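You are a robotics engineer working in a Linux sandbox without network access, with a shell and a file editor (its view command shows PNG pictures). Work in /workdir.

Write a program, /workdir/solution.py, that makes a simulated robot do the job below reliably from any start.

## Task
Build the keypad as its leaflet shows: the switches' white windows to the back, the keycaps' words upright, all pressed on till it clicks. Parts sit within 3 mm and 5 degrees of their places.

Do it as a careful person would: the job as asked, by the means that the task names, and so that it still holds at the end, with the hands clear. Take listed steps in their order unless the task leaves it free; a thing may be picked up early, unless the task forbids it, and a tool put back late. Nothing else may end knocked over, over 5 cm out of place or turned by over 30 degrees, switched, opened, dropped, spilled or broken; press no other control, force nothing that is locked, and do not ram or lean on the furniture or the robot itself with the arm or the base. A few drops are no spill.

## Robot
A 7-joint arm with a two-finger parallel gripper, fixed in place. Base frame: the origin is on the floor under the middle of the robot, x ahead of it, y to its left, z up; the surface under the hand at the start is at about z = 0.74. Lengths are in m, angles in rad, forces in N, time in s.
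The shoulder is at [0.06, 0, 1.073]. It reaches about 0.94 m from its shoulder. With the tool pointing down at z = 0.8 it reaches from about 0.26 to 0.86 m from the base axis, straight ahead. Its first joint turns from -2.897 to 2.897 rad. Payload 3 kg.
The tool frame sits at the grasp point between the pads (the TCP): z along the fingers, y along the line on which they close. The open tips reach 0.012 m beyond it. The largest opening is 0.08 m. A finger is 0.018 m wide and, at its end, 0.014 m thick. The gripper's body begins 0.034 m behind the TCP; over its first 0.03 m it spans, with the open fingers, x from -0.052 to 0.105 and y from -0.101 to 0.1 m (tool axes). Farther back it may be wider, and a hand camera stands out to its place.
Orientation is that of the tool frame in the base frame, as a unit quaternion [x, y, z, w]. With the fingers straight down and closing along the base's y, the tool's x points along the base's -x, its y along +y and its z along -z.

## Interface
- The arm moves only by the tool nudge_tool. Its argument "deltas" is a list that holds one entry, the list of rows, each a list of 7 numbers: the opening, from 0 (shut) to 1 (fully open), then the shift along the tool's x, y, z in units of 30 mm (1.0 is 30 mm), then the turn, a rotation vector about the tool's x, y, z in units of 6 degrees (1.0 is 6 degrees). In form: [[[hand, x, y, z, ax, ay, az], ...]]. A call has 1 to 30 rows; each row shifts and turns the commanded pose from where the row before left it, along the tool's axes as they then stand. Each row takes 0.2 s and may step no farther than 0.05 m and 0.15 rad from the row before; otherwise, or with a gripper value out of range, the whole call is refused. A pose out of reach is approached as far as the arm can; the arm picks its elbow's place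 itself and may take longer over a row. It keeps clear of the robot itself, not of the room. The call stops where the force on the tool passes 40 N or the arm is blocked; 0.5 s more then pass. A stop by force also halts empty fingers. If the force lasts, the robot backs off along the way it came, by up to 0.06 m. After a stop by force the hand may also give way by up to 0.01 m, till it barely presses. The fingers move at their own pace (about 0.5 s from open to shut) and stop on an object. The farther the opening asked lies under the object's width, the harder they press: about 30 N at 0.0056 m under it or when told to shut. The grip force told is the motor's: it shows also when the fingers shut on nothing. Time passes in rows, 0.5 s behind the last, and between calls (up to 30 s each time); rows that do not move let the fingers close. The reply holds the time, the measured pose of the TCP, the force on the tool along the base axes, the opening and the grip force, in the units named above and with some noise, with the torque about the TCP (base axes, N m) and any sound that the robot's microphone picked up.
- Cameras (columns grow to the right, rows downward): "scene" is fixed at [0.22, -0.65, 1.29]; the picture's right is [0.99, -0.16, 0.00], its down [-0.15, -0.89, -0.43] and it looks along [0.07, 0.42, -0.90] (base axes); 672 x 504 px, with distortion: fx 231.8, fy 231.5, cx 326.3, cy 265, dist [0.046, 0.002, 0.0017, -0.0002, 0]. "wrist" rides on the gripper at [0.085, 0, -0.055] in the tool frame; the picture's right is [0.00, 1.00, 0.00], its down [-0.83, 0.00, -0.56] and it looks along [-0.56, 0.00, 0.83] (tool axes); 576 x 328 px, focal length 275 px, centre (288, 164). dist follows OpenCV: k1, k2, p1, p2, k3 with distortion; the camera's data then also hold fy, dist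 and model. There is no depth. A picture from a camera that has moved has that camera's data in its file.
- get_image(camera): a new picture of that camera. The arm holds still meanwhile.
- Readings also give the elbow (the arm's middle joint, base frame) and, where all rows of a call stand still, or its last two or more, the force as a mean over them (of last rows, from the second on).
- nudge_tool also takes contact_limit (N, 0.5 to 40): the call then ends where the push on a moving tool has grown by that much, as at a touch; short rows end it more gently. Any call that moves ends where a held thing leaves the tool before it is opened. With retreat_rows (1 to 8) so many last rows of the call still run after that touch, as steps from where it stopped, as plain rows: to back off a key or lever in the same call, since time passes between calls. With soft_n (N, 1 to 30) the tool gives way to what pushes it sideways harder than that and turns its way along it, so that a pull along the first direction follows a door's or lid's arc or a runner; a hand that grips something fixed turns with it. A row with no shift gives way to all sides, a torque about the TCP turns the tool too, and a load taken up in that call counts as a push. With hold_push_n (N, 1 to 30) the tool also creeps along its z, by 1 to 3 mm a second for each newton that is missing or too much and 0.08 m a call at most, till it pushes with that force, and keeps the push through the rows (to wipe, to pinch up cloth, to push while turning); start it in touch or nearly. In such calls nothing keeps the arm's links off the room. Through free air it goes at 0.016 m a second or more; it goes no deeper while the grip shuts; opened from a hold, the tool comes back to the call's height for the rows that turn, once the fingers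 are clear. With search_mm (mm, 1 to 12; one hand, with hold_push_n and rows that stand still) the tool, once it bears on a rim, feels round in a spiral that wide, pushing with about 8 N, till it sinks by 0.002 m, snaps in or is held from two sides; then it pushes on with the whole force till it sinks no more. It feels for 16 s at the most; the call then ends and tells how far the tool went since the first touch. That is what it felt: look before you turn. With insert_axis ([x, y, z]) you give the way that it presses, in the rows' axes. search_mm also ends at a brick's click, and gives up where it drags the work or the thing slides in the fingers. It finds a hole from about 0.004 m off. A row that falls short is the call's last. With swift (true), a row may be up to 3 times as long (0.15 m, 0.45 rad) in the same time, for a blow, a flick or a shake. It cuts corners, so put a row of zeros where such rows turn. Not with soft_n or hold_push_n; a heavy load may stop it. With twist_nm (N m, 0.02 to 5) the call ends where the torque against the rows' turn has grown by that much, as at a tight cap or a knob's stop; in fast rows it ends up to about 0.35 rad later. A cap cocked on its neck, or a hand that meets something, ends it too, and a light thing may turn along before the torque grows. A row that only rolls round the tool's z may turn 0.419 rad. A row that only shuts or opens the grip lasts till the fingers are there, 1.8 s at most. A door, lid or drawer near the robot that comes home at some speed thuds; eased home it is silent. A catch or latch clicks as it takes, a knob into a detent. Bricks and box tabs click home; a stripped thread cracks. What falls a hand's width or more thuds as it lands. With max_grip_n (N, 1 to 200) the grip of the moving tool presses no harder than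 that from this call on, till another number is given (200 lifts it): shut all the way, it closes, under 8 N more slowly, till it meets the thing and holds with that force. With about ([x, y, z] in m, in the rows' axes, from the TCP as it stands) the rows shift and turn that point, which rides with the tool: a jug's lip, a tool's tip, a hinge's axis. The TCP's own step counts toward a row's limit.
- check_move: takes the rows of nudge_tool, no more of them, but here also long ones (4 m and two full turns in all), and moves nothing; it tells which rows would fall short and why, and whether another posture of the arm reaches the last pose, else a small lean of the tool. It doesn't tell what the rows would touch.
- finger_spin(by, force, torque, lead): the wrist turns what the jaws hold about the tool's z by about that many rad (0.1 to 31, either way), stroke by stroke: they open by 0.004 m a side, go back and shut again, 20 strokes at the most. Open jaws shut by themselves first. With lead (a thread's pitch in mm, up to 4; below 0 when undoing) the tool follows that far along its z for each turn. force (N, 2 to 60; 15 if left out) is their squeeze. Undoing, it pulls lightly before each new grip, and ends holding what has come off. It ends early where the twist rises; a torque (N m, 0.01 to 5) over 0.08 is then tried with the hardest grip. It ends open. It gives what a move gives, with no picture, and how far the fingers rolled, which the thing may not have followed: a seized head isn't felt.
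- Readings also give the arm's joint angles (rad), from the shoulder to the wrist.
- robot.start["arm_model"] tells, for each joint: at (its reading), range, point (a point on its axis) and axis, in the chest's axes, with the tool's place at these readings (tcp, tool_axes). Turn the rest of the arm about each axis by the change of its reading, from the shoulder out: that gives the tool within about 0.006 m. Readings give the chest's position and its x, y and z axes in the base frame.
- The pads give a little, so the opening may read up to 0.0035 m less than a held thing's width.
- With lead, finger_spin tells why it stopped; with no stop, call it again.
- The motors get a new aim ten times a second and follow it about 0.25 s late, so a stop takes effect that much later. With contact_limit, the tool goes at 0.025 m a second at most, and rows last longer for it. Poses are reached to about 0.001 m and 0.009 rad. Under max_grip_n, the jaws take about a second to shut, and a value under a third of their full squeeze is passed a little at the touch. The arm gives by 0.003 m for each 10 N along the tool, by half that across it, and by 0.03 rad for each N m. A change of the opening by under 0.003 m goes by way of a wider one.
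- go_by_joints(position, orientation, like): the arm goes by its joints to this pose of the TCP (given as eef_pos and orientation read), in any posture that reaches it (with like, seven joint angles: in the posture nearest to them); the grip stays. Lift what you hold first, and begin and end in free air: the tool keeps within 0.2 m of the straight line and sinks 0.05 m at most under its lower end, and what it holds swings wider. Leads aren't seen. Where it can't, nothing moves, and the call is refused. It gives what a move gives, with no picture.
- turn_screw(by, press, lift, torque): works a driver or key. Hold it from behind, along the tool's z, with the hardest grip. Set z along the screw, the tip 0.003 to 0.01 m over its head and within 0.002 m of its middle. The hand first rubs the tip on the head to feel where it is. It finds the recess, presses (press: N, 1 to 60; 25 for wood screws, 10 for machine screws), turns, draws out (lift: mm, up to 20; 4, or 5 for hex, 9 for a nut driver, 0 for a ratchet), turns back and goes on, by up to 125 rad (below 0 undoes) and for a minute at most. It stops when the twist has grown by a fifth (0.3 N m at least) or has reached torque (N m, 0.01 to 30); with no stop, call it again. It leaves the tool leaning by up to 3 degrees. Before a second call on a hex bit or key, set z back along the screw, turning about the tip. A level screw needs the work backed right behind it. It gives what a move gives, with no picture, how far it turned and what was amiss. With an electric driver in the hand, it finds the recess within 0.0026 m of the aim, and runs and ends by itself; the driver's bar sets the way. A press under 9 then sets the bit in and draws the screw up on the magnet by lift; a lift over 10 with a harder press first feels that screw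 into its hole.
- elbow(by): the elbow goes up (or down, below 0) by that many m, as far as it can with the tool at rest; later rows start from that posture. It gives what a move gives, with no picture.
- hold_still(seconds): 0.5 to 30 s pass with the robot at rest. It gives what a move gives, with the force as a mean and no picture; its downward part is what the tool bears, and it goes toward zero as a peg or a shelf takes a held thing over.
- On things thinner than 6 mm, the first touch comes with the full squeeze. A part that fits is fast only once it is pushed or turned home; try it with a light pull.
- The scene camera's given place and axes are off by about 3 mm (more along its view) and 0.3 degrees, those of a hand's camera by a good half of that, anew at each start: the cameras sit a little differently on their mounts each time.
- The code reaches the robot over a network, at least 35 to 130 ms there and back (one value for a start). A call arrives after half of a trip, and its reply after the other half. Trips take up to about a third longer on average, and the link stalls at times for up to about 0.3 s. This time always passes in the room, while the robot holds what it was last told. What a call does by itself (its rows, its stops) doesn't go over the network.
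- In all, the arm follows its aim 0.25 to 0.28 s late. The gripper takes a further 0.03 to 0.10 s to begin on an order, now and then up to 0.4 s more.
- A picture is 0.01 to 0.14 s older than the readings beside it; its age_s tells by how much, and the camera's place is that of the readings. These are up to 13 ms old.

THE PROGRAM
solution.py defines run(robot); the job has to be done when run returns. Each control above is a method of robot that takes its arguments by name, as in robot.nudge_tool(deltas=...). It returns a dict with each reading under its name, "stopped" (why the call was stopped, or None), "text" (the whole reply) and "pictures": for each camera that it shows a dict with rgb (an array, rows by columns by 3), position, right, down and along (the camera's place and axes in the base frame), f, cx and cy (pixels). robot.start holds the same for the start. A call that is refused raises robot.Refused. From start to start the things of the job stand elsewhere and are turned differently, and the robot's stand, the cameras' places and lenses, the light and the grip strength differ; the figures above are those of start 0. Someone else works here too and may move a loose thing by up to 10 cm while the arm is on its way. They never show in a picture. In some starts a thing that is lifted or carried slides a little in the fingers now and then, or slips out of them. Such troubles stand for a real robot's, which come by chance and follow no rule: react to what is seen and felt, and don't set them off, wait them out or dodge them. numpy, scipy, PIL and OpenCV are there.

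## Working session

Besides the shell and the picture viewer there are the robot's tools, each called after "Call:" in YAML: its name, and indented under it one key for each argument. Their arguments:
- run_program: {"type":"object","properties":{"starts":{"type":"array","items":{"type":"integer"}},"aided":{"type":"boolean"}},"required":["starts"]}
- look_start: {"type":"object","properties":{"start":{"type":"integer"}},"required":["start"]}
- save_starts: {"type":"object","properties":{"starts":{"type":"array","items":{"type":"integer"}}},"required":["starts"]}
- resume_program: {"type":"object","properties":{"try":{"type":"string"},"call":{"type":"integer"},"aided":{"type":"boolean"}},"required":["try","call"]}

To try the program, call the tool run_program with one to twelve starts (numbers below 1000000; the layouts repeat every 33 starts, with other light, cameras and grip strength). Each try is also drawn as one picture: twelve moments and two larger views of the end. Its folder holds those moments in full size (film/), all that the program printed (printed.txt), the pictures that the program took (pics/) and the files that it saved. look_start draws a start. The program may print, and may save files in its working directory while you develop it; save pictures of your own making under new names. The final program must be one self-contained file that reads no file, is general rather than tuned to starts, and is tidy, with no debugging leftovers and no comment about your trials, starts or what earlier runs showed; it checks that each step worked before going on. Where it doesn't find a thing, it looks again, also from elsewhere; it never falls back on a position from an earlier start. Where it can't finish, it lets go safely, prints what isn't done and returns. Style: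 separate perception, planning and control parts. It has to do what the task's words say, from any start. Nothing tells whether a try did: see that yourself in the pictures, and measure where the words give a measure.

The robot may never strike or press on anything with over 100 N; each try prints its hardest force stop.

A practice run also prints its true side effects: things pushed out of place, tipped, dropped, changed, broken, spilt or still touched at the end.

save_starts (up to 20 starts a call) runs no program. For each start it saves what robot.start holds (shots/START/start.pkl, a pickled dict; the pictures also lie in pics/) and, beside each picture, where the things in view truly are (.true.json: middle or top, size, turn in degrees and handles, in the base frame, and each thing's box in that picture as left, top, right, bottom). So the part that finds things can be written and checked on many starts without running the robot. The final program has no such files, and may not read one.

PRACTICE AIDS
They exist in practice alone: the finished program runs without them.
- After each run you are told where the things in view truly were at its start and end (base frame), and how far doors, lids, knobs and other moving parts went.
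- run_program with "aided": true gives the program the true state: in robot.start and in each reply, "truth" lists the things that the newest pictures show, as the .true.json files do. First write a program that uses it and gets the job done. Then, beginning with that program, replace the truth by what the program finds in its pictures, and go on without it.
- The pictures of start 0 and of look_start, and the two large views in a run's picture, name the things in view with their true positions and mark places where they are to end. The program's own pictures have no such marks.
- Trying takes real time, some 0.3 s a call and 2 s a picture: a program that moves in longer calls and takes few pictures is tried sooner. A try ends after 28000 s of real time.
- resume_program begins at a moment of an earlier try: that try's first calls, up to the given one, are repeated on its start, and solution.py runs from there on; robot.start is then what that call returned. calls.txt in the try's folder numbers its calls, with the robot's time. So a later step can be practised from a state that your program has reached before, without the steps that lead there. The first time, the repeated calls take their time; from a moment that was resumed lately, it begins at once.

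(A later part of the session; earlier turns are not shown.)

Call:
run_program:
  starts: [132,133,134,135,136,137,138,139,140,141,142,143]

```text
start 132: the program ran to its end; ended at 2166 s after 1132 calls; force stops 0; side effects: none; picture: runs/098_start132/film.png
truly, at the start (base frame, m): keypad board middle [0.366, -0.615, 0.765], turned -82.0 degrees; switch plate middle [0.423, -0.637, 0.754], turned -136.0 degrees; key switch middle [0.58, -0.518, 0.749], turned 51.0 degrees; red keycap middle [0.189, -0.777, 0.751], turned 35.0 degrees; key switch middle [0.365, -0.291, 0.749], turned 136.0 degrees; green keycap middle [0.324, -0.37, 0.745], turned -94.0 degrees; key switch middle [0.424, -0.468, 0.755], turned -101.0 degrees; yellow keycap middle [0.131, -0.659, 0.751], turned -86.0 degrees; key switch middle [0.542, -0.47, 0.755], turned -155.0 degrees; blue keycap middle [0.182, -0.523, 0.745], turned -43.0 degrees; key switch middle [0.256, -0.697, 0.755], turned -23.0 degrees; white keycap middle [0.17, -0.593, 0.751], turned 5.0 degrees; key switch middle [0.579, -0.444, 0.749], turned -65.0 degrees; purple keycap middle [0.077, -0.628, 0.745], turned -69.0 degrees; key switch middle [0.206, -0.48, 0.749], turned -36.0 degrees; orange keycap middle [0.098, -0.421, 0.745], turned -41.0 degrees
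truly, at the end (base frame, m): switch plate middle [0.288, -0.506, 0.764], turned -137.0 degrees; red keycap middle [0.316, -0.457, 0.779], turned -137.0 degrees; green keycap middle [0.3, -0.473, 0.779], turned -136.0 degrees; yellow keycap middle [0.284, -0.488, 0.779], turned -137.0 degrees; blue keycap middle [0.268, -0.503, 0.779], turned -137.0 degrees; white keycap middle [0.33, -0.488, 0.779], turned -137.0 degrees; purple keycap middle [0.314, -0.503, 0.779], turned -137.0 degrees; orange keycap middle [0.298, -0.518, 0.779], turned -137.0 degrees; knurled knob middle [0.266, -0.55, 0.779], turned -89.0 degrees; knurled knob middle [0.244, -0.526, 0.779], turned 61.0 degrees; keypad base middle [0.288, -0.506, 0.756], turned -137.0 degrees; plate rest middle [0.394, -0.606, 0.747], turned -137.0 degrees; switch rack middle [0.456, -0.448, 0.746], turned -137.0 degrees; keycap board middle [0.18, -0.682, 0.743], turned -135.0 degrees; keypad leaflet middle [0.534, -0.748, 0.873], turned -134.0 degrees; copper heat sink middle [0.097, -0.782, 0.756], turned -135.0 degrees
Trouble: the arm was stopped on its way.
Trouble: the arm was stopped on its way.
Trouble: the arm was stopped on its way.
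Trouble: the arm was stopped on its way.
Trouble: the arm was stopped on its way.
The keypad is built.

start 133: the program ran to its end; ended at 1623 s after 844 calls; force stops 0; side effects: none; picture: runs/098_start133/film.png
truly, at the start (base frame, m): keypad board middle [0.365, -0.584, 0.764], turned -135.0 degrees; switch plate middle [0.428, -0.646, 0.754], turned -135.0 degrees; key switch middle [0.151, -0.459, 0.749], turned -43.0 degrees; red keycap middle [0.083, -0.682, 0.751], turned 36.0 degrees; key switch middle [0.213, -0.586, 0.749], turned 56.0 degrees; green keycap middle [0.302, -0.357, 0.745], turned 96.0 degrees; key switch middle [0.529, -0.501, 0.755], turned 160.0 degrees; yellow keycap middle [0.014, -0.585, 0.745], turned -165.0 degrees; key switch middle [0.195, -0.404, 0.749], turned 105.0 degrees; blue keycap middle [0.326, -0.764, 0.745], turned 178.0 degrees; key switch middle [0.227, -0.365, 0.749], turned 52.0 degrees; white keycap middle [0.286, -0.74, 0.745], turned 122.0 degrees; key switch middle [0.387, -0.201, 0.749], turned -57.0 degrees; purple keycap middle [0.266, -0.393, 0.745], turned -42.0 degrees; key switch middle [0.546, -0.536, 0.749], turned -89.0 degrees; orange keycap middle [0.148, -0.662, 0.751], turned 148.0 degrees
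truly, at the end (base frame, m): keypad board middle [0.286, -0.506, 0.769], turned -135.0 degrees; switch plate middle [0.286, -0.505, 0.764], turned -135.0 degrees; key switch middle [0.297, -0.518, 0.768], turned -135.0 degrees; red keycap middle [0.313, -0.456, 0.779], turned -135.0 degrees; key switch middle [0.312, -0.502, 0.768], turned -135.0 degrees; green keycap middle [0.297, -0.472, 0.779], turned -135.0 degrees; yellow keycap middle [0.282, -0.487, 0.779], turned -135.0 degrees; blue keycap middle [0.266, -0.503, 0.779], turned -136.0 degrees; white keycap middle [0.328, -0.487, 0.779], turned -135.0 degrees; key switch middle [0.328, -0.487, 0.768], turned -136.0 degrees; purple keycap middle [0.312, -0.502, 0.779], turned -135.0 degrees; key switch middle [0.313, -0.456, 0.768], turned -136.0 degrees; orange keycap middle [0.297, -0.518, 0.779], turned -135.0 degrees; knurled knob middle [0.242, -0.527, 0.779], turned 18.0 degrees; knurled knob middle [0.264, -0.55, 0.779], turned -135.0 degrees; keypad base middle [0.286, -0.505, 0.756], turned -135.0 degrees
The keypad is built.

start 134: the program ran to its end; ended at 1907 s after 949 calls; force stops 0; side effects: none; picture: runs/098_start134/film.png
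truly, at the start (base frame, m): keypad board middle [0.362, -0.667, 0.765], turned 79.0 degrees; switch plate middle [0.428, -0.646, 0.754], turned -135.0 degrees; key switch middle [0.381, -0.287, 0.749], turned 44.0 degrees; red keycap middle [0.31, -0.813, 0.745], turned 129.0 degrees; key switch middle [0.525, -0.286, 0.749], turned 86.0 degrees; green keycap middle [0.194, -0.468, 0.745], turned 93.0 degrees; key switch middle [0.53, -0.496, 0.755], turned 66.0 degrees; yellow keycap middle [0.126, -0.558, 0.745], turned 44.0 degrees; key switch middle [0.257, -0.266, 0.749], turned 146.0 degrees; blue keycap middle [0.227, -0.759, 0.749], turned 44.0 degrees; key switch middle [0.336, -0.368, 0.749], turned -112.0 degrees; white keycap middle [0.148, -0.513, 0.745], turned -62.0 degrees; key switch middle [0.507, -0.569, 0.749], turned 49.0 degrees; purple keycap middle [0.271, -0.79, 0.745], turned -54.0 degrees; key switch middle [0.621, -0.402, 0.749], turned 58.0 degrees; orange keycap middle [0.245, -0.695, 0.751], turned -160.0 degrees
truly, at the end (base frame, m): switch plate middle [0.287, -0.506, 0.764], turned -135.0 degrees; red keycap middle [0.314, -0.457, 0.779], turned -136.0 degrees; green keycap middle [0.299, -0.472, 0.779], turned -135.0 degrees; yellow keycap middle [0.283, -0.487, 0.779], turned -136.0 degrees; blue keycap middle [0.267, -0.503, 0.779], turned -136.0 degrees; white keycap middle [0.329, -0.487, 0.779], turned -136.0 degrees; purple keycap middle [0.313, -0.503, 0.779], turned -135.0 degrees; orange keycap middle [0.298, -0.518, 0.779], turned -135.0 degrees; knurled knob middle [0.266, -0.55, 0.779], turned -153.0 degrees; knurled knob middle [0.243, -0.527, 0.779], turned -1.0 degrees; keypad base middle [0.287, -0.506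, 0.756], turned -135.0 degrees; plate rest middle [0.396, -0.615, 0.747], turned -135.0 degrees; switch rack middle [0.47, -0.428, 0.746], turned -135.0 degrees; keycap board middle [0.18, -0.682, 0.743], turned -135.0 degrees; keypad leaflet middle [0.565, -0.721, 0.873], turned -134.0 degrees; copper heat sink middle [0.098, -0.782, 0.756], turned -135.0 degrees
Trouble: the board is no longer as it was seen.
The keypad is built.

start 135: the program ran to its end; ended at 1785 s after 973 calls; force stops 0; side effects: none; picture: runs/098_start135/film.png
truly, at the start (base frame, m): keypad board middle [0.694, -0.142, 0.756], turned -2.0 degrees; switch plate middle [0.764, -0.054, 0.759], turned -90.0 degrees; key switch middle [0.523, 0.152, 0.755], turned 107.0 degrees; red keycap middle [0.795, -0.215, 0.745], turned 119.0 degrees; key switch middle [0.437, -0.033, 0.749], turned -176.0 degrees; green keycap middle [0.743, -0.223, 0.745], turned -174.0 degrees; key switch middle [0.766, 0.065, 0.749], turned -104.0 degrees; yellow keycap middle [0.599, -0.208, 0.751], turned -132.0 degrees; key switch middle [0.784, 0.114, 0.749], turned 128.0 degrees; blue keycap middle [0.791, -0.302, 0.745], turned -34.0 degrees; white keycap middle [0.421, -0.1, 0.745], turned -72.0 degrees; purple keycap middle [0.746, -0.3, 0.745], turned -75.0 degrees; key switch middle [0.6, 0.081, 0.755], turned 134.0 degrees; orange keycap middle [0.483, -0.078, 0.745], turned -73.0 degrees; knurled knob middle [0.492, -0.127, 0.748], turned -9.0 degrees; knurled knob middle [0.564, -0.312, 0.754], turned -114.0 degrees
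truly, at the end (base frame, m): keypad board middle [0.561, -0.055, 0.769], turned -90.0 degrees; switch plate middle [0.56, -0.055, 0.764], turned -91.0 degrees; red keycap middle [0.545, 0.0, 0.779], turned -91.0 degrees; green keycap middle [0.545, -0.022, 0.779], turned -91.0 degrees; yellow keycap middle [0.544, -0.044, 0.779], turned -91.0 degrees; blue keycap middle [0.544, -0.066, 0.779], turned -91.0 degrees; white keycap middle [0.577, -0.012, 0.779], turned -91.0 degrees; purple keycap middle [0.577, -0.034, 0.779], turned -91.0 degrees; orange keycap middle [0.576, -0.056, 0.779], turned -91.0 degrees; knurled knob middle [0.544, -0.1, 0.779], turned -136.0 degrees; knurled knob middle [0.576, -0.101, 0.779], turned 27.0 degrees; keypad base middle [0.56, -0.055, 0.756], turned -90.0 degrees; plate rest middle [0.72, -0.055, 0.747], turned -90.0 degrees; switch rack middle [0.626, 0.123, 0.746], turned -92.0 degrees; keycap board middle [0.61, -0.255, 0.743], turned -90.0 degrees; keypad leaflet middle [0.924, -0.055, 0.873], turned -90.0 degrees
Trouble: the orange keycap is no longer as it was seen.
The keypad is built.

start 136: the program ran to its end; ended at 2425 s after 1227 calls; force stops 0; side effects: none; picture: runs/098_start136/film.png
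truly, at the start (base frame, m): keypad board middle [0.32, 0.394, 0.751], turned 111.0 degrees; switch plate middle [0.698, 0.466, 0.754], turned -45.0 degrees; key switch middle [0.465, 0.437, 0.755], turned 77.0 degrees; red keycap middle [0.788, 0.214, 0.751], turned 135.0 degrees; key switch middle [0.375, 0.56, 0.749], turned 52.0 degrees; green keycap middle [0.863, 0.315, 0.745], turned -166.0 degrees; key switch middle [0.513, 0.247, 0.749], turned -148.0 degrees; yellow keycap middle [0.815, 0.284, 0.745], turned 68.0 degrees; key switch middle [0.31, 0.584, 0.749], turned 61.0 degrees; blue keycap middle [0.591, 0.196, 0.75], turned 65.0 degrees; key switch middle [0.514, 0.437, 0.749], turned 127.0 degrees; white keycap middle [0.809, 0.351, 0.745], turned 133.0 degrees; key switch middle [0.463, 0.635, 0.748], turned -123.0 degrees; purple keycap middle [0.761, 0.314, 0.745], turned 113.0 degrees; key switch middle [0.422, 0.305, 0.749], turned -79.0 degrees; orange keycap middle [0.567, 0.046, 0.745], turned -111.0 degrees
truly, at the end (base frame, m): keypad board middle [0.542, 0.323, 0.769], turned -46.0 degrees; switch plate middle [0.541, 0.323, 0.764], turned -46.0 degrees; red keycap middle [0.492, 0.351, 0.779], turned -46.0 degrees; green keycap middle [0.508, 0.335, 0.779], turned -45.0 degrees; yellow keycap middle [0.523, 0.319, 0.779], turned -46.0 degrees; blue keycap middle [0.538, 0.303, 0.779], turned -46.0 degrees; white keycap middle [0.523, 0.365, 0.779], turned -46.0 degrees; purple keycap middle [0.538, 0.349, 0.779], turned -46.0 degrees; orange keycap middle [0.554, 0.334, 0.779], turned -46.0 degrees; knurled knob middle [0.562, 0.279, 0.779], turned -19.0 degrees; knurled knob middle [0.585, 0.301, 0.779], turned -83.0 degrees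; keypad base middle [0.541, 0.323, 0.756], turned -46.0 degrees; plate rest middle [0.667, 0.434, 0.747], turned -45.0 degrees; switch rack middle [0.463, 0.506, 0.746], turned -45.0 degrees; keycap board middle [0.703, 0.206, 0.743], turned -40.0 degrees; keypad leaflet middle [0.798, 0.579, 0.873], turned -45.0 degrees
Trouble: the arm was stopped on its way.
Trouble: the arm was stopped on its way.
Trouble: the arm was stopped on its way.
Trouble: the arm was stopped on its way.
The keypad is built.

start 137: the program ran to its end; ended at 1810 s after 978 calls; force stops 0; side effects: none; picture: runs/098_start137/film.png
truly, at the start (base frame, m): keypad board middle [0.58, 0.617, 0.759], turned -42.0 degrees; switch plate middle [0.694, 0.489, 0.754], turned -43.0 degrees; key switch middle [0.505, 0.301, 0.749], turned -16.0 degrees; red keycap middle [0.836, 0.388, 0.745], turned -109.0 degrees; key switch middle [0.301, 0.514, 0.749], turned 72.0 degrees; green keycap middle [0.727, 0.209, 0.751], turned 3.0 degrees; key switch middle [0.452, 0.469, 0.755], turned -108.0 degrees; yellow keycap middle [0.565, 0.148, 0.745], turned 1.0 degrees; key switch middle [0.453, 0.277, 0.749], turned 176.0 degrees; blue keycap middle [0.595, 0.183, 0.745], turned 106.0 degrees; key switch middle [0.375, 0.576, 0.749], turned 173.0 degrees; white keycap middle [0.564, 0.255, 0.745], turned 97.0 degrees; key switch middle [0.417, 0.315, 0.749], turned -74.0 degrees; purple keycap middle [0.853, 0.336, 0.745], turned -110.0 degrees; key switch middle [0.593, 0.521, 0.748], turned -117.0 degrees; orange keycap middle [0.633, 0.241, 0.748], turned 143.0 degrees
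truly, at the end (base frame, m): keypad board middle [0.576, 0.358, 0.769], turned -45.0 degrees; switch plate middle [0.576, 0.358, 0.764], turned -45.0 degrees; red keycap middle [0.527, 0.385, 0.779], turned -46.0 degrees; green keycap middle [0.542, 0.369, 0.779], turned -45.0 degrees; yellow keycap middle [0.558, 0.354, 0.779], turned -45.0 degrees; blue keycap middle [0.573, 0.338, 0.779], turned -46.0 degrees; white keycap middle [0.557, 0.4, 0.779], turned -45.0 degrees; purple keycap middle [0.573, 0.384, 0.779], turned -45.0 degrees; orange keycap middle [0.588, 0.368, 0.779], turned -45.0 degrees; knurled knob middle [0.597, 0.314, 0.779], turned 150.0 degrees; knurled knob middle [0.62, 0.337, 0.779], turned 106.0 degrees; keypad base middle [0.576, 0.358, 0.756], turned -45.0 degrees; plate rest middle [0.665, 0.455, 0.747], turned -43.0 degrees; switch rack middle [0.517, 0.55, 0.746], turned -42.0 degrees; keycap board middle [0.753, 0.251, 0.743], turned -45.0 degrees; keypad leaflet middle [0.821, 0.601, 0.873], turned -44.0 degrees
The keypad is built.

start 138: the program ran to its end; ended at 1915 s after 960 calls; force stops 0; side effects: none; picture: runs/098_start138/film.png
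truly, at the start (base frame, m): keypad board middle [0.815, -0.105, 0.765], turned -10.0 degrees; switch plate middle [0.86, -0.097, 0.754], turned -88.0 degrees; key switch middle [0.464, -0.089, 0.749], turned 109.0 degrees; red keycap middle [0.84, -0.213, 0.745], turned 179.0 degrees; key switch middle [0.506, 0.08, 0.749], turned -163.0 degrees; green keycap middle [0.846, -0.271, 0.745], turned -48.0 degrees; key switch middle [0.68, 0.009, 0.749], turned 179.0 degrees; yellow keycap middle [0.769, -0.226, 0.75], turned 138.0 degrees; key switch middle [0.559, 0.015, 0.749], turned 26.0 degrees; blue keycap middle [0.476, -0.237, 0.745], turned -94.0 degrees; key switch middle [0.582, -0.065, 0.749], turned -71.0 degrees; white keycap middle [0.513, -0.351, 0.745], turned 77.0 degrees; key switch middle [0.826, 0.181, 0.755], turned 80.0 degrees; purple keycap middle [0.683, -0.256, 0.751], turned -128.0 degrees; key switch middle [0.761, 0.107, 0.755], turned 31.0 degrees; orange keycap middle [0.516, -0.128, 0.745], turned -79.0 degrees
truly, at the end (base frame, m): keypad board middle [0.663, -0.105, 0.769], turned -91.0 degrees; switch plate middle [0.662, -0.104, 0.764], turned -91.0 degrees; red keycap middle [0.648, -0.05, 0.779], turned -91.0 degrees; key switch middle [0.679, -0.084, 0.768], turned -91.0 degrees; green keycap middle [0.647, -0.072, 0.779], turned -90.0 degrees; key switch middle [0.679, -0.062, 0.768], turned -91.0 degrees; yellow keycap middle [0.647, -0.094, 0.779], turned -92.0 degrees; blue keycap middle [0.646, -0.116, 0.779], turned -91.0 degrees; white keycap middle [0.679, -0.062, 0.779], turned -91.0 degrees; purple keycap middle [0.679, -0.084, 0.779], turned -92.0 degrees; key switch middle [0.678, -0.106, 0.768], turned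 -91.0 degrees; orange keycap middle [0.678, -0.106, 0.779], turned -91.0 degrees; knurled knob middle [0.678, -0.151, 0.779], turned -119.0 degrees; knurled knob middle [0.646, -0.15, 0.779], turned -84.0 degrees; keypad base middle [0.662, -0.104, 0.756], turned -91.0 degrees; plate rest middle [0.816, -0.099, 0.747], turned -88.0 degrees
Trouble: the arm was stopped on its way.
Trouble: the arm was stopped on its way.
The keypad is built.

start 139: the program ran to its end; ended at 1677 s after 883 calls; force stops 0; side effects: none; picture: runs/098_start139/film.png
truly, at the start (base frame, m): keypad board middle [0.57, 0.464, 0.763], turned -51.0 degrees; switch plate middle [0.681, 0.463, 0.754], turned -45.0 degrees; key switch middle [0.65, 0.286, 0.748], turned 42.0 degrees; red keycap middle [0.793, 0.348, 0.745], turned 141.0 degrees; green keycap middle [0.7, 0.194, 0.751], turned -107.0 degrees; key switch middle [0.489, 0.576, 0.755], turned 145.0 degrees; yellow keycap middle [0.545, 0.212, 0.745], turned -129.0 degrees; blue keycap middle [0.766, 0.199, 0.751], turned 100.0 degrees; key switch middle [0.458, 0.22, 0.749], turned 98.0 degrees; white keycap middle [0.81, 0.296, 0.745], turned 83.0 degrees; key switch middle [0.465, 0.296, 0.749], turned 113.0 degrees; purple keycap middle [0.834, 0.25, 0.745], turned -81.0 degrees; key switch middle [0.356, 0.313, 0.749], turned 124.0 degrees; orange keycap middle [0.365, 0.267, 0.745], turned -174.0 degrees; knurled knob middle [0.56, 0.057, 0.748], turned 26.0 degrees; knurled knob middle [0.704, 0.298, 0.754], turned -94.0 degrees
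truly, at the end (base frame, m): keypad board middle [0.541, 0.323, 0.769], turned -45.0 degrees; switch plate middle [0.541, 0.323, 0.764], turned -45.0 degrees; red keycap middle [0.491, 0.35, 0.779], turned -45.0 degrees; green keycap middle [0.507, 0.334, 0.779], turned -45.0 degrees; yellow keycap middle [0.522, 0.319, 0.779], turned -45.0 degrees; blue keycap middle [0.538, 0.303, 0.779], turned -46.0 degrees; white keycap middle [0.522, 0.365, 0.779], turned -45.0 degrees; purple keycap middle [0.537, 0.349, 0.779], turned -45.0 degrees; orange keycap middle [0.553, 0.333, 0.779], turned -45.0 degrees; knurled knob middle [0.585, 0.302, 0.779], turned -23.0 degrees; knurled knob middle [0.562, 0.279, 0.779], turned 0.0 degrees; keypad base middle [0.541, 0.323, 0.756], turned -45.0 degrees; plate rest middle [0.651, 0.431, 0.747], turned -45.0 degrees; switch rack middle [0.463, 0.506, 0.746], turned -45.0 degrees; keycap board middle [0.705, 0.211, 0.743], turned -50.0 degrees; keypad leaflet middle [0.798, 0.579, 0.873], turned -45.0 degrees
The keypad is built.

start 140: the program ran to its end; ended at 1730 s after 911 calls; force stops 0; side effects: none; picture: runs/098_start140/film.png
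truly, at the start (base frame, m): keypad board middle [0.593, 0.393, 0.764], turned 133.0 degrees; switch plate middle [0.7, 0.414, 0.754], turned -45.0 degrees; key switch middle [0.347, 0.446, 0.749], turned 88.0 degrees; red keycap middle [0.616, -0.05, 0.745], turned -168.0 degrees; key switch middle [0.439, 0.287, 0.749], turned 11.0 degrees; green keycap middle [0.511, 0.159, 0.745], turned 152.0 degrees; key switch middle [0.601, 0.136, 0.749], turned 87.0 degrees; yellow keycap middle [0.764, 0.135, 0.751], turned 47.0 degrees; key switch middle [0.358, 0.219, 0.749], turned 6.0 degrees; blue keycap middle [0.779, 0.33, 0.745], turned 153.0 degrees; key switch middle [0.599, 0.559, 0.749], turned -31.0 degrees; white keycap middle [0.631, 0.086, 0.745], turned -99.0 degrees; key switch middle [0.357, 0.368, 0.749], turned -104.0 degrees; purple keycap middle [0.571, 0.167, 0.745], turned 158.0 degrees; key switch middle [0.382, 0.329, 0.749], turned 173.0 degrees; orange keycap middle [0.682, 0.151, 0.751], turned 161.0 degrees
truly, at the end (base frame, m): keypad board middle [0.577, 0.286, 0.769], turned -45.0 degrees; switch plate middle [0.576, 0.286, 0.764], turned -45.0 degrees; red keycap middle [0.527, 0.313, 0.779], turned -46.0 degrees; green keycap middle [0.542, 0.298, 0.779], turned -46.0 degrees; yellow keycap middle [0.558, 0.282, 0.779], turned -45.0 degrees; blue keycap middle [0.573, 0.266, 0.779], turned -46.0 degrees; white keycap middle [0.557, 0.328, 0.779], turned -45.0 degrees; purple keycap middle [0.573, 0.312, 0.779], turned -45.0 degrees; orange keycap middle [0.588, 0.297, 0.779], turned -46.0 degrees; knurled knob middle [0.598, 0.242, 0.779], turned -12.0 degrees; knurled knob middle [0.621, 0.265, 0.779], turned -31.0 degrees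; keypad base middle [0.576, 0.286, 0.756], turned -45.0 degrees; plate rest middle [0.67, 0.382, 0.747], turned -45.0 degrees; switch rack middle [0.482, 0.456, 0.746], turned -45.0 degrees; keycap board middle [0.753, 0.18, 0.743], turned -45.0 degrees; keypad leaflet middle [0.825, 0.527, 0.873], turned -43.0 degrees
The keypad is built.

start 141: the program ran to its end; ended at 1822 s after 982 calls; force stops 0; side effects: none; picture: runs/098_start141/film.png
truly, at the start (base frame, m): keypad board middle [0.748, -0.208, 0.765], turned 143.0 degrees; switch plate middle [0.809, -0.154, 0.754], turned -90.0 degrees; key switch middle [0.532, -0.232, 0.749], turned -101.0 degrees; red keycap middle [0.5, -0.053, 0.745], turned 106.0 degrees; key switch middle [0.724, 0.154, 0.749], turned -35.0 degrees; green keycap middle [0.738, -0.34, 0.751], turned -160.0 degrees; key switch middle [0.532, 0.11, 0.749], turned -71.0 degrees; yellow keycap middle [0.606, -0.412, 0.751], turned -135.0 degrees; key switch middle [0.582, 0.136, 0.749], turned -55.0 degrees; blue keycap middle [0.424, -0.276, 0.745], turned -152.0 degrees; key switch middle [0.83, 0.011, 0.749], turned 105.0 degrees; white keycap middle [0.441, -0.398, 0.745], turned 131.0 degrees; key switch middle [0.616, -0.014, 0.755], turned -173.0 degrees; purple keycap middle [0.541, -0.358, 0.745], turned -77.0 degrees; key switch middle [0.788, -0.01, 0.755], turned 49.0 degrees; orange keycap middle [0.643, -0.263, 0.745], turned -147.0 degrees
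truly, at the end (base frame, m): keypad board middle [0.612, -0.154, 0.769], turned -91.0 degrees; switch plate middle [0.611, -0.154, 0.764], turned -91.0 degrees; red keycap middle [0.596, -0.1, 0.779], turned -91.0 degrees; green keycap middle [0.596, -0.122, 0.779], turned -91.0 degrees; yellow keycap middle [0.595, -0.144, 0.779], turned -91.0 degrees; blue keycap middle [0.595, -0.166, 0.779], turned -91.0 degrees; white keycap middle [0.628, -0.112, 0.779], turned -91.0 degrees; purple keycap middle [0.628, -0.134, 0.779], turned -91.0 degrees; orange keycap middle [0.627, -0.156, 0.779], turned -91.0 degrees; knurled knob middle [0.595, -0.2, 0.779], turned 28.0 degrees; knurled knob middle [0.627, -0.201, 0.779], turned 135.0 degrees; keypad base middle [0.611, -0.154, 0.756], turned -91.0 degrees; plate rest middle [0.748, -0.151, 0.747], turned -90.0 degrees; switch rack middle [0.685, 0.03, 0.746], turned -90.0 degrees; keycap board middle [0.66, -0.355, 0.743], turned -90.0 degrees; keypad leaflet middle [0.954, -0.188, 0.873], turned -90.0 degrees
The keypad is built.

start 142: the program ran to its end; ended at 1908 s after 970 calls; force stops 0; side effects: none; picture: runs/098_start142/film.png
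truly, at the start (base frame, m): keypad board middle [0.631, 0.382, 0.764], turned 116.0 degrees; switch plate middle [0.716, 0.428, 0.754], turned -45.0 degrees; key switch middle [0.687, 0.26, 0.749], turned 37.0 degrees; red keycap middle [0.776, 0.271, 0.751], turned -48.0 degrees; key switch middle [0.292, 0.389, 0.749], turned 169.0 degrees; green keycap middle [0.53, 0.141, 0.745], turned -122.0 degrees; key switch middle [0.378, 0.505, 0.749], turned 13.0 degrees; yellow keycap middle [0.525, 0.201, 0.745], turned 167.0 degrees; key switch middle [0.319, 0.443, 0.749], turned -120.0 degrees; blue keycap middle [0.598, 0.127, 0.745], turned -26.0 degrees; key switch middle [0.303, 0.336, 0.749], turned -64.0 degrees; white keycap middle [0.48, 0.262, 0.745], turned 2.0 degrees; key switch middle [0.44, 0.428, 0.754], turned -97.0 degrees; purple keycap middle [0.827, 0.281, 0.745], turned 86.0 degrees; key switch middle [0.657, 0.217, 0.749], turned -49.0 degrees; orange keycap middle [0.649, 0.547, 0.745], turned 121.0 degrees
truly, at the end (base frame, m): keypad board middle [0.577, 0.287, 0.769], turned -45.0 degrees; switch plate middle [0.576, 0.287, 0.764], turned -45.0 degrees; red keycap middle [0.527, 0.314, 0.779], turned -45.0 degrees; green keycap middle [0.543, 0.299, 0.779], turned -45.0 degrees; yellow keycap middle [0.558, 0.283, 0.779], turned -45.0 degrees; blue keycap middle [0.573, 0.267, 0.779], turned -46.0 degrees; white keycap middle [0.558, 0.329, 0.779], turned -46.0 degrees; purple keycap middle [0.573, 0.313, 0.779], turned -45.0 degrees; orange keycap middle [0.589, 0.298, 0.779], turned -46.0 degrees; knurled knob middle [0.621, 0.265, 0.779], turned -90.0 degrees; knurled knob middle [0.598, 0.243, 0.779], turned 128.0 degrees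; keypad base middle [0.576, 0.287, 0.756], turned -45.0 degrees; plate rest middle [0.686, 0.396, 0.747], turned -45.0 degrees; switch rack middle [0.498, 0.482, 0.746], turned -39.0 degrees; keycap board middle [0.753, 0.18, 0.743], turned -45.0 degrees; keypad leaflet middle [0.833, 0.544, 0.873], turned -45.0 degrees
Trouble: the arm was stopped on its way.
Trouble: the fingers do not hold the yellow keycap as they should.
The keypad is built.

start 143: the program ran to its end; ended at 1760 s after 931 calls; force stops 0; side effects: none; picture: runs/098_start143/film.png
truly, at the start (base frame, m): keypad board middle [0.68, 0.048, 0.751], turned -159.0 degrees; switch plate middle [0.759, -0.254, 0.754], turned -90.0 degrees; key switch middle [0.788, -0.111, 0.749], turned -9.0 degrees; red keycap middle [0.562, -0.46, 0.751], turned -74.0 degrees; key switch middle [0.466, -0.244, 0.749], turned 131.0 degrees; green keycap middle [0.397, -0.349, 0.745], turned 15.0 degrees; key switch middle [0.385, -0.215, 0.749], turned 93.0 degrees; yellow keycap middle [0.35, -0.312, 0.745], turned 169.0 degrees; key switch middle [0.655, -0.142, 0.749], turned -2.0 degrees; blue keycap middle [0.751, -0.5, 0.745], turned -63.0 degrees; key switch middle [0.784, -0.047, 0.749], turned -164.0 degrees; white keycap middle [0.657, -0.48, 0.751], turned -69.0 degrees; key switch middle [0.599, -0.148, 0.749], turned -172.0 degrees; purple keycap middle [0.713, -0.478, 0.745], turned 9.0 degrees; key switch middle [0.474, -0.184, 0.749], turned 38.0 degrees; orange keycap middle [0.683, -0.521, 0.751], turned 104.0 degrees
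truly, at the end (base frame, m): keypad board middle [0.561, -0.255, 0.769], turned -90.0 degrees; switch plate middle [0.56, -0.254, 0.764], turned -90.0 degrees; key switch middle [0.577, -0.212, 0.768], turned -90.0 degrees; red keycap middle [0.545, -0.2, 0.779], turned -90.0 degrees; key switch middle [0.576, -0.256, 0.768], turned -90.0 degrees; green keycap middle [0.545, -0.222, 0.779], turned -91.0 degrees; yellow keycap middle [0.544, -0.244, 0.779], turned -91.0 degrees; key switch middle [0.577, -0.234, 0.768], turned -90.0 degrees; blue keycap middle [0.544, -0.266, 0.779], turned -91.0 degrees; white keycap middle [0.577, -0.212, 0.779], turned -90.0 degrees; purple keycap middle [0.577, -0.234, 0.779], turned -90.0 degrees; orange keycap middle [0.576, -0.256, 0.779], turned -90.0 degrees; knurled knob middle [0.545, -0.301, 0.779], turned 180.0 degrees; knurled knob middle [0.577, -0.301, 0.779], turned 180.0 degrees; keypad base middle [0.56, -0.254, 0.756], turned -90.0 degrees; plate rest middle [0.715, -0.255, 0.747], turned -90.0 degrees
The keypad is built.
```

View /workdir/runs/098_start132/film.png

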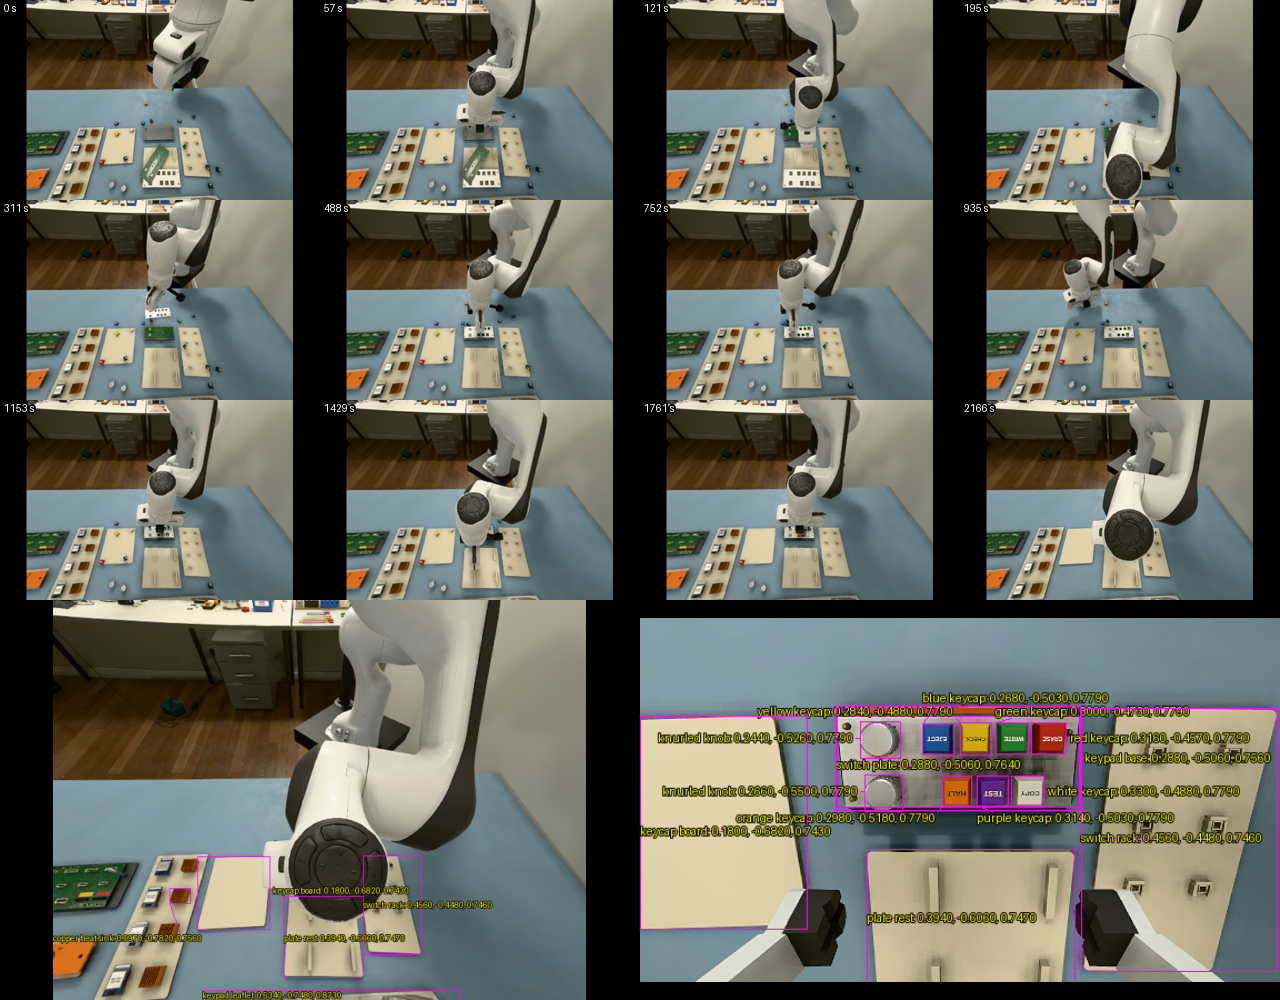

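```bash
cd /workdir && cp solution.py bak/solution_final_098.py && ls runs/098_start132 | head -20; ls runs/098_start132/pics | wc -l; ls runs/098_start132/pics | tail -n 6; ls runs/098_start132/film; tail -n 3 runs/098_start132/calls.txt | cut -c1-300
```

```text
calls.txt
film
film.png
pics
printed.txt
solution.py
472
989_wrist.json
989_wrist.png
991_wrist.json
991_wrist.png
993_wrist.json
993_wrist.png
00_0s.png
01_57s.png
02_121s.png
03_195s.png
04_311s.png
05_488s.png
06_752s.png
07_935s.png
08_1153s.png
09_1429s.png
10_1761s.png
11_2166s.png
1130 2160.7 s nudge_tool
1131 2160.7 s get_image
1132 2166.1 s nudge_tool
```

```bash
cd /workdir && cat > /tmp/meas.py <<'EOF'
import numpy as np
# true end poses from the reply of batch 098: base (x,y,yaw), then plate, red, green, yellow, blue, white, purple, orange, knob, knob
D={
132:[(.288,-.506,-137),(.288,-.506,-137),(.316,-.457,-137),(.3,-.473,-136),(.284,-.488,-137),(.268,-.503,-137),(.33,-.488,-137),(.314,-.503,-137),(.298,-.518,-137),(.266,-.55),(.244,-.526)],
133:[(.286,-.505,-135),(.286,-.505,-135),(.313,-.456,-135),(.297,-.472,-135),(.282,-.487,-135),(.266,-.503,-136),(.328,-.487,-135),(.312,-.502,-135),(.297,-.518,-135),(.242,-.527),(.264,-.55)],
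134:[(.287,-.506,-135),(.287,-.506,-135),(.314,-.457,-136),(.299,-.472,-135),(.283,-.487,-136),(.267,-.503,-136),(.329,-.487,-136),(.313,-.503,-135),(.298,-.518,-135),(.266,-.55),(.243,-.527)],
135:[(.56,-.055,-90),(.56,-.055,-91),(.545,0,-91),(.545,-.022,-91),(.544,-.044,-91),(.544,-.066,-91),(.577,-.012,-91),(.577,-.034,-91),(.576,-.056,-91),(.544,-.1),(.576,-.101)],
136:[(.541,.323,-46),(.541,.323,-46),(.492,.351,-46),(.508,.335,-45),(.523,.319,-46),(.538,.303,-46),(.523,.365,-46),(.538,.349,-46),(.554,.334,-46),(.562,.279),(.585,.301)],
137:[(.576,.358,-45),(.576,.358,-45),(.527,.385,-46),(.542,.369,-45),(.558,.354,-45),(.573,.338,-46),(.557,.4,-45),(.573,.384,-45),(.588,.368,-45),(.597,.314),(.62,.337)],
138:[(.662,-.104,-91),(.662,-.104,-91),(.648,-.05,-91),(.647,-.072,-90),(.647,-.094,-92),(.646,-.116,-91),(.679,-.062,-91),(.679,-.084,-92),(.678,-.106,-91),(.678,-.151),(.646,-.15)],
139:[(.541,.323,-45),(.541,.323,-45),(.491,.35,-45),(.507,.334,-45),(.522,.319,-45),(.538,.303,-46),(.522,.365,-45),(.537,.349,-45),(.553,.333,-45),(.585,.302),(.562,.279)],
140:[(.576,.286,-45),(.576,.286,-45),(.527,.313,-46),(.542,.298,-46),(.558,.282,-45),(.573,.266,-46),(.557,.328,-45),(.573,.312,-45),(.588,.297,-46),(.598,.242),(.621,.265)],
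141:[(.611,-.154,-91),(.611,-.154,-91),(.596,-.1,-91),(.596,-.122,-91),(.595,-.144,-91),(.595,-.166,-91),(.628,-.112,-91),(.628,-.134,-91),(.627,-.156,-91),(.595,-.2),(.627,-.201)],
142:[(.576,.287,-45),(.576,.287,-45),(.527,.314,-45),(.543,.299,-45),(.558,.283,-45),(.573,.267,-46),(.558,.329,-46),(.573,.313,-45),(.589,.298,-46),(.621,.265),(.598,.243)],
143:[(.56,-.254,-90),(.56,-.254,-90),(.545,-.2,-90),(.545,-.222,-91),(.544,-.244,-91),(.544,-.266,-91),(.577,-.212,-90),(.577,-.234,-90),(.576,-.256,-90),(.545,-.301),(.577,-.301)]}
S=np.array([(0,0),(-54,-16),(-32,-16),(-10,-16),(12,-16),(-43,16),(-21,16),(1,16)],float)
for n,r in D.items():
    b=r[0];a=np.radians(b[2]);R=np.array([[np.cos(a),-np.sin(a)],[np.sin(a),np.cos(a)]])
    loc=[(np.array(p[:2])-b[:2])@R*1000 for p in r[1:]]
    e=[np.hypot(*(l-s)) for l,s in zip(loc,S)]+[np.hypot(l[0]-46,abs(l[1])-16) for l in loc[8:]]
    print(n,'worst offset %.1f mm'%max(e),'worst turn',max(abs(p[2]-b[2]) for p in r[1:9]),'knobs on both shafts',loc[8][1]*loc[9][1]<0)
EOF
python3 /tmp/meas.py; for d in runs/098_*; do echo $d $(grep -c . $d/printed.txt); done | head -12; ls shots | head -50 | tr '\n' ' '; ls runs | grep -E "start(12|45|78|111|24|57|90|123)$" | tr '\n' ' '
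```

```text
132 worst offset 1.2 mm worst turn 1 knobs on both shafts True
133 worst offset 1.4 mm worst turn 1 knobs on both shafts True
134 worst offset 0.7 mm worst turn 1 knobs on both shafts True
135 worst offset 1.4 mm worst turn 1 knobs on both shafts True
136 worst offset 1.0 mm worst turn 1 knobs on both shafts True
137 worst offset 0.6 mm worst turn 1 knobs on both shafts True
138 worst offset 1.1 mm worst turn 1 knobs on both shafts True
139 worst offset 0.7 mm worst turn 1 knobs on both shafts True
140 worst offset 1.2 mm worst turn 1 knobs on both shafts True
141 worst offset 1.1 mm worst turn 0 knobs on both shafts True
142 worst offset 1.4 mm worst turn 1 knobs on both shafts True
143 worst offset 1.4 mm worst turn 1 knobs on both shafts True
runs/098_start132 6
runs/098_start133 1
runs/098_start134 2
runs/098_start135 2
runs/098_start136 5
runs/098_start137 1
runs/098_start138 3
runs/098_start139 1
runs/098_start140 1
runs/098_start141 1
runs/098_start142 3
runs/098_start143 1
0 1 10 11 12 13 14 15 16 17 18 19 2 20 21 22 23 24 25 26 27 28 29 3 30 31 32 33 34 35 36 4 5 6 66 7 8 9 019_start57 020_start45 020_start57 036_start78 039_start78 040_start78 041_start78 042_start78 043_start78 044_start78 045_start78 046_start78 053_start90 065_start90 071_start78 072_start78 073_start78 074_start78 075_start78 076_start78 077_start78 078_start78 079_start78 080_start78 081_start78 082_start78 083_start78 084_start78 085_start90 086_start90 087_start90 094_start78 094_start90 
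```

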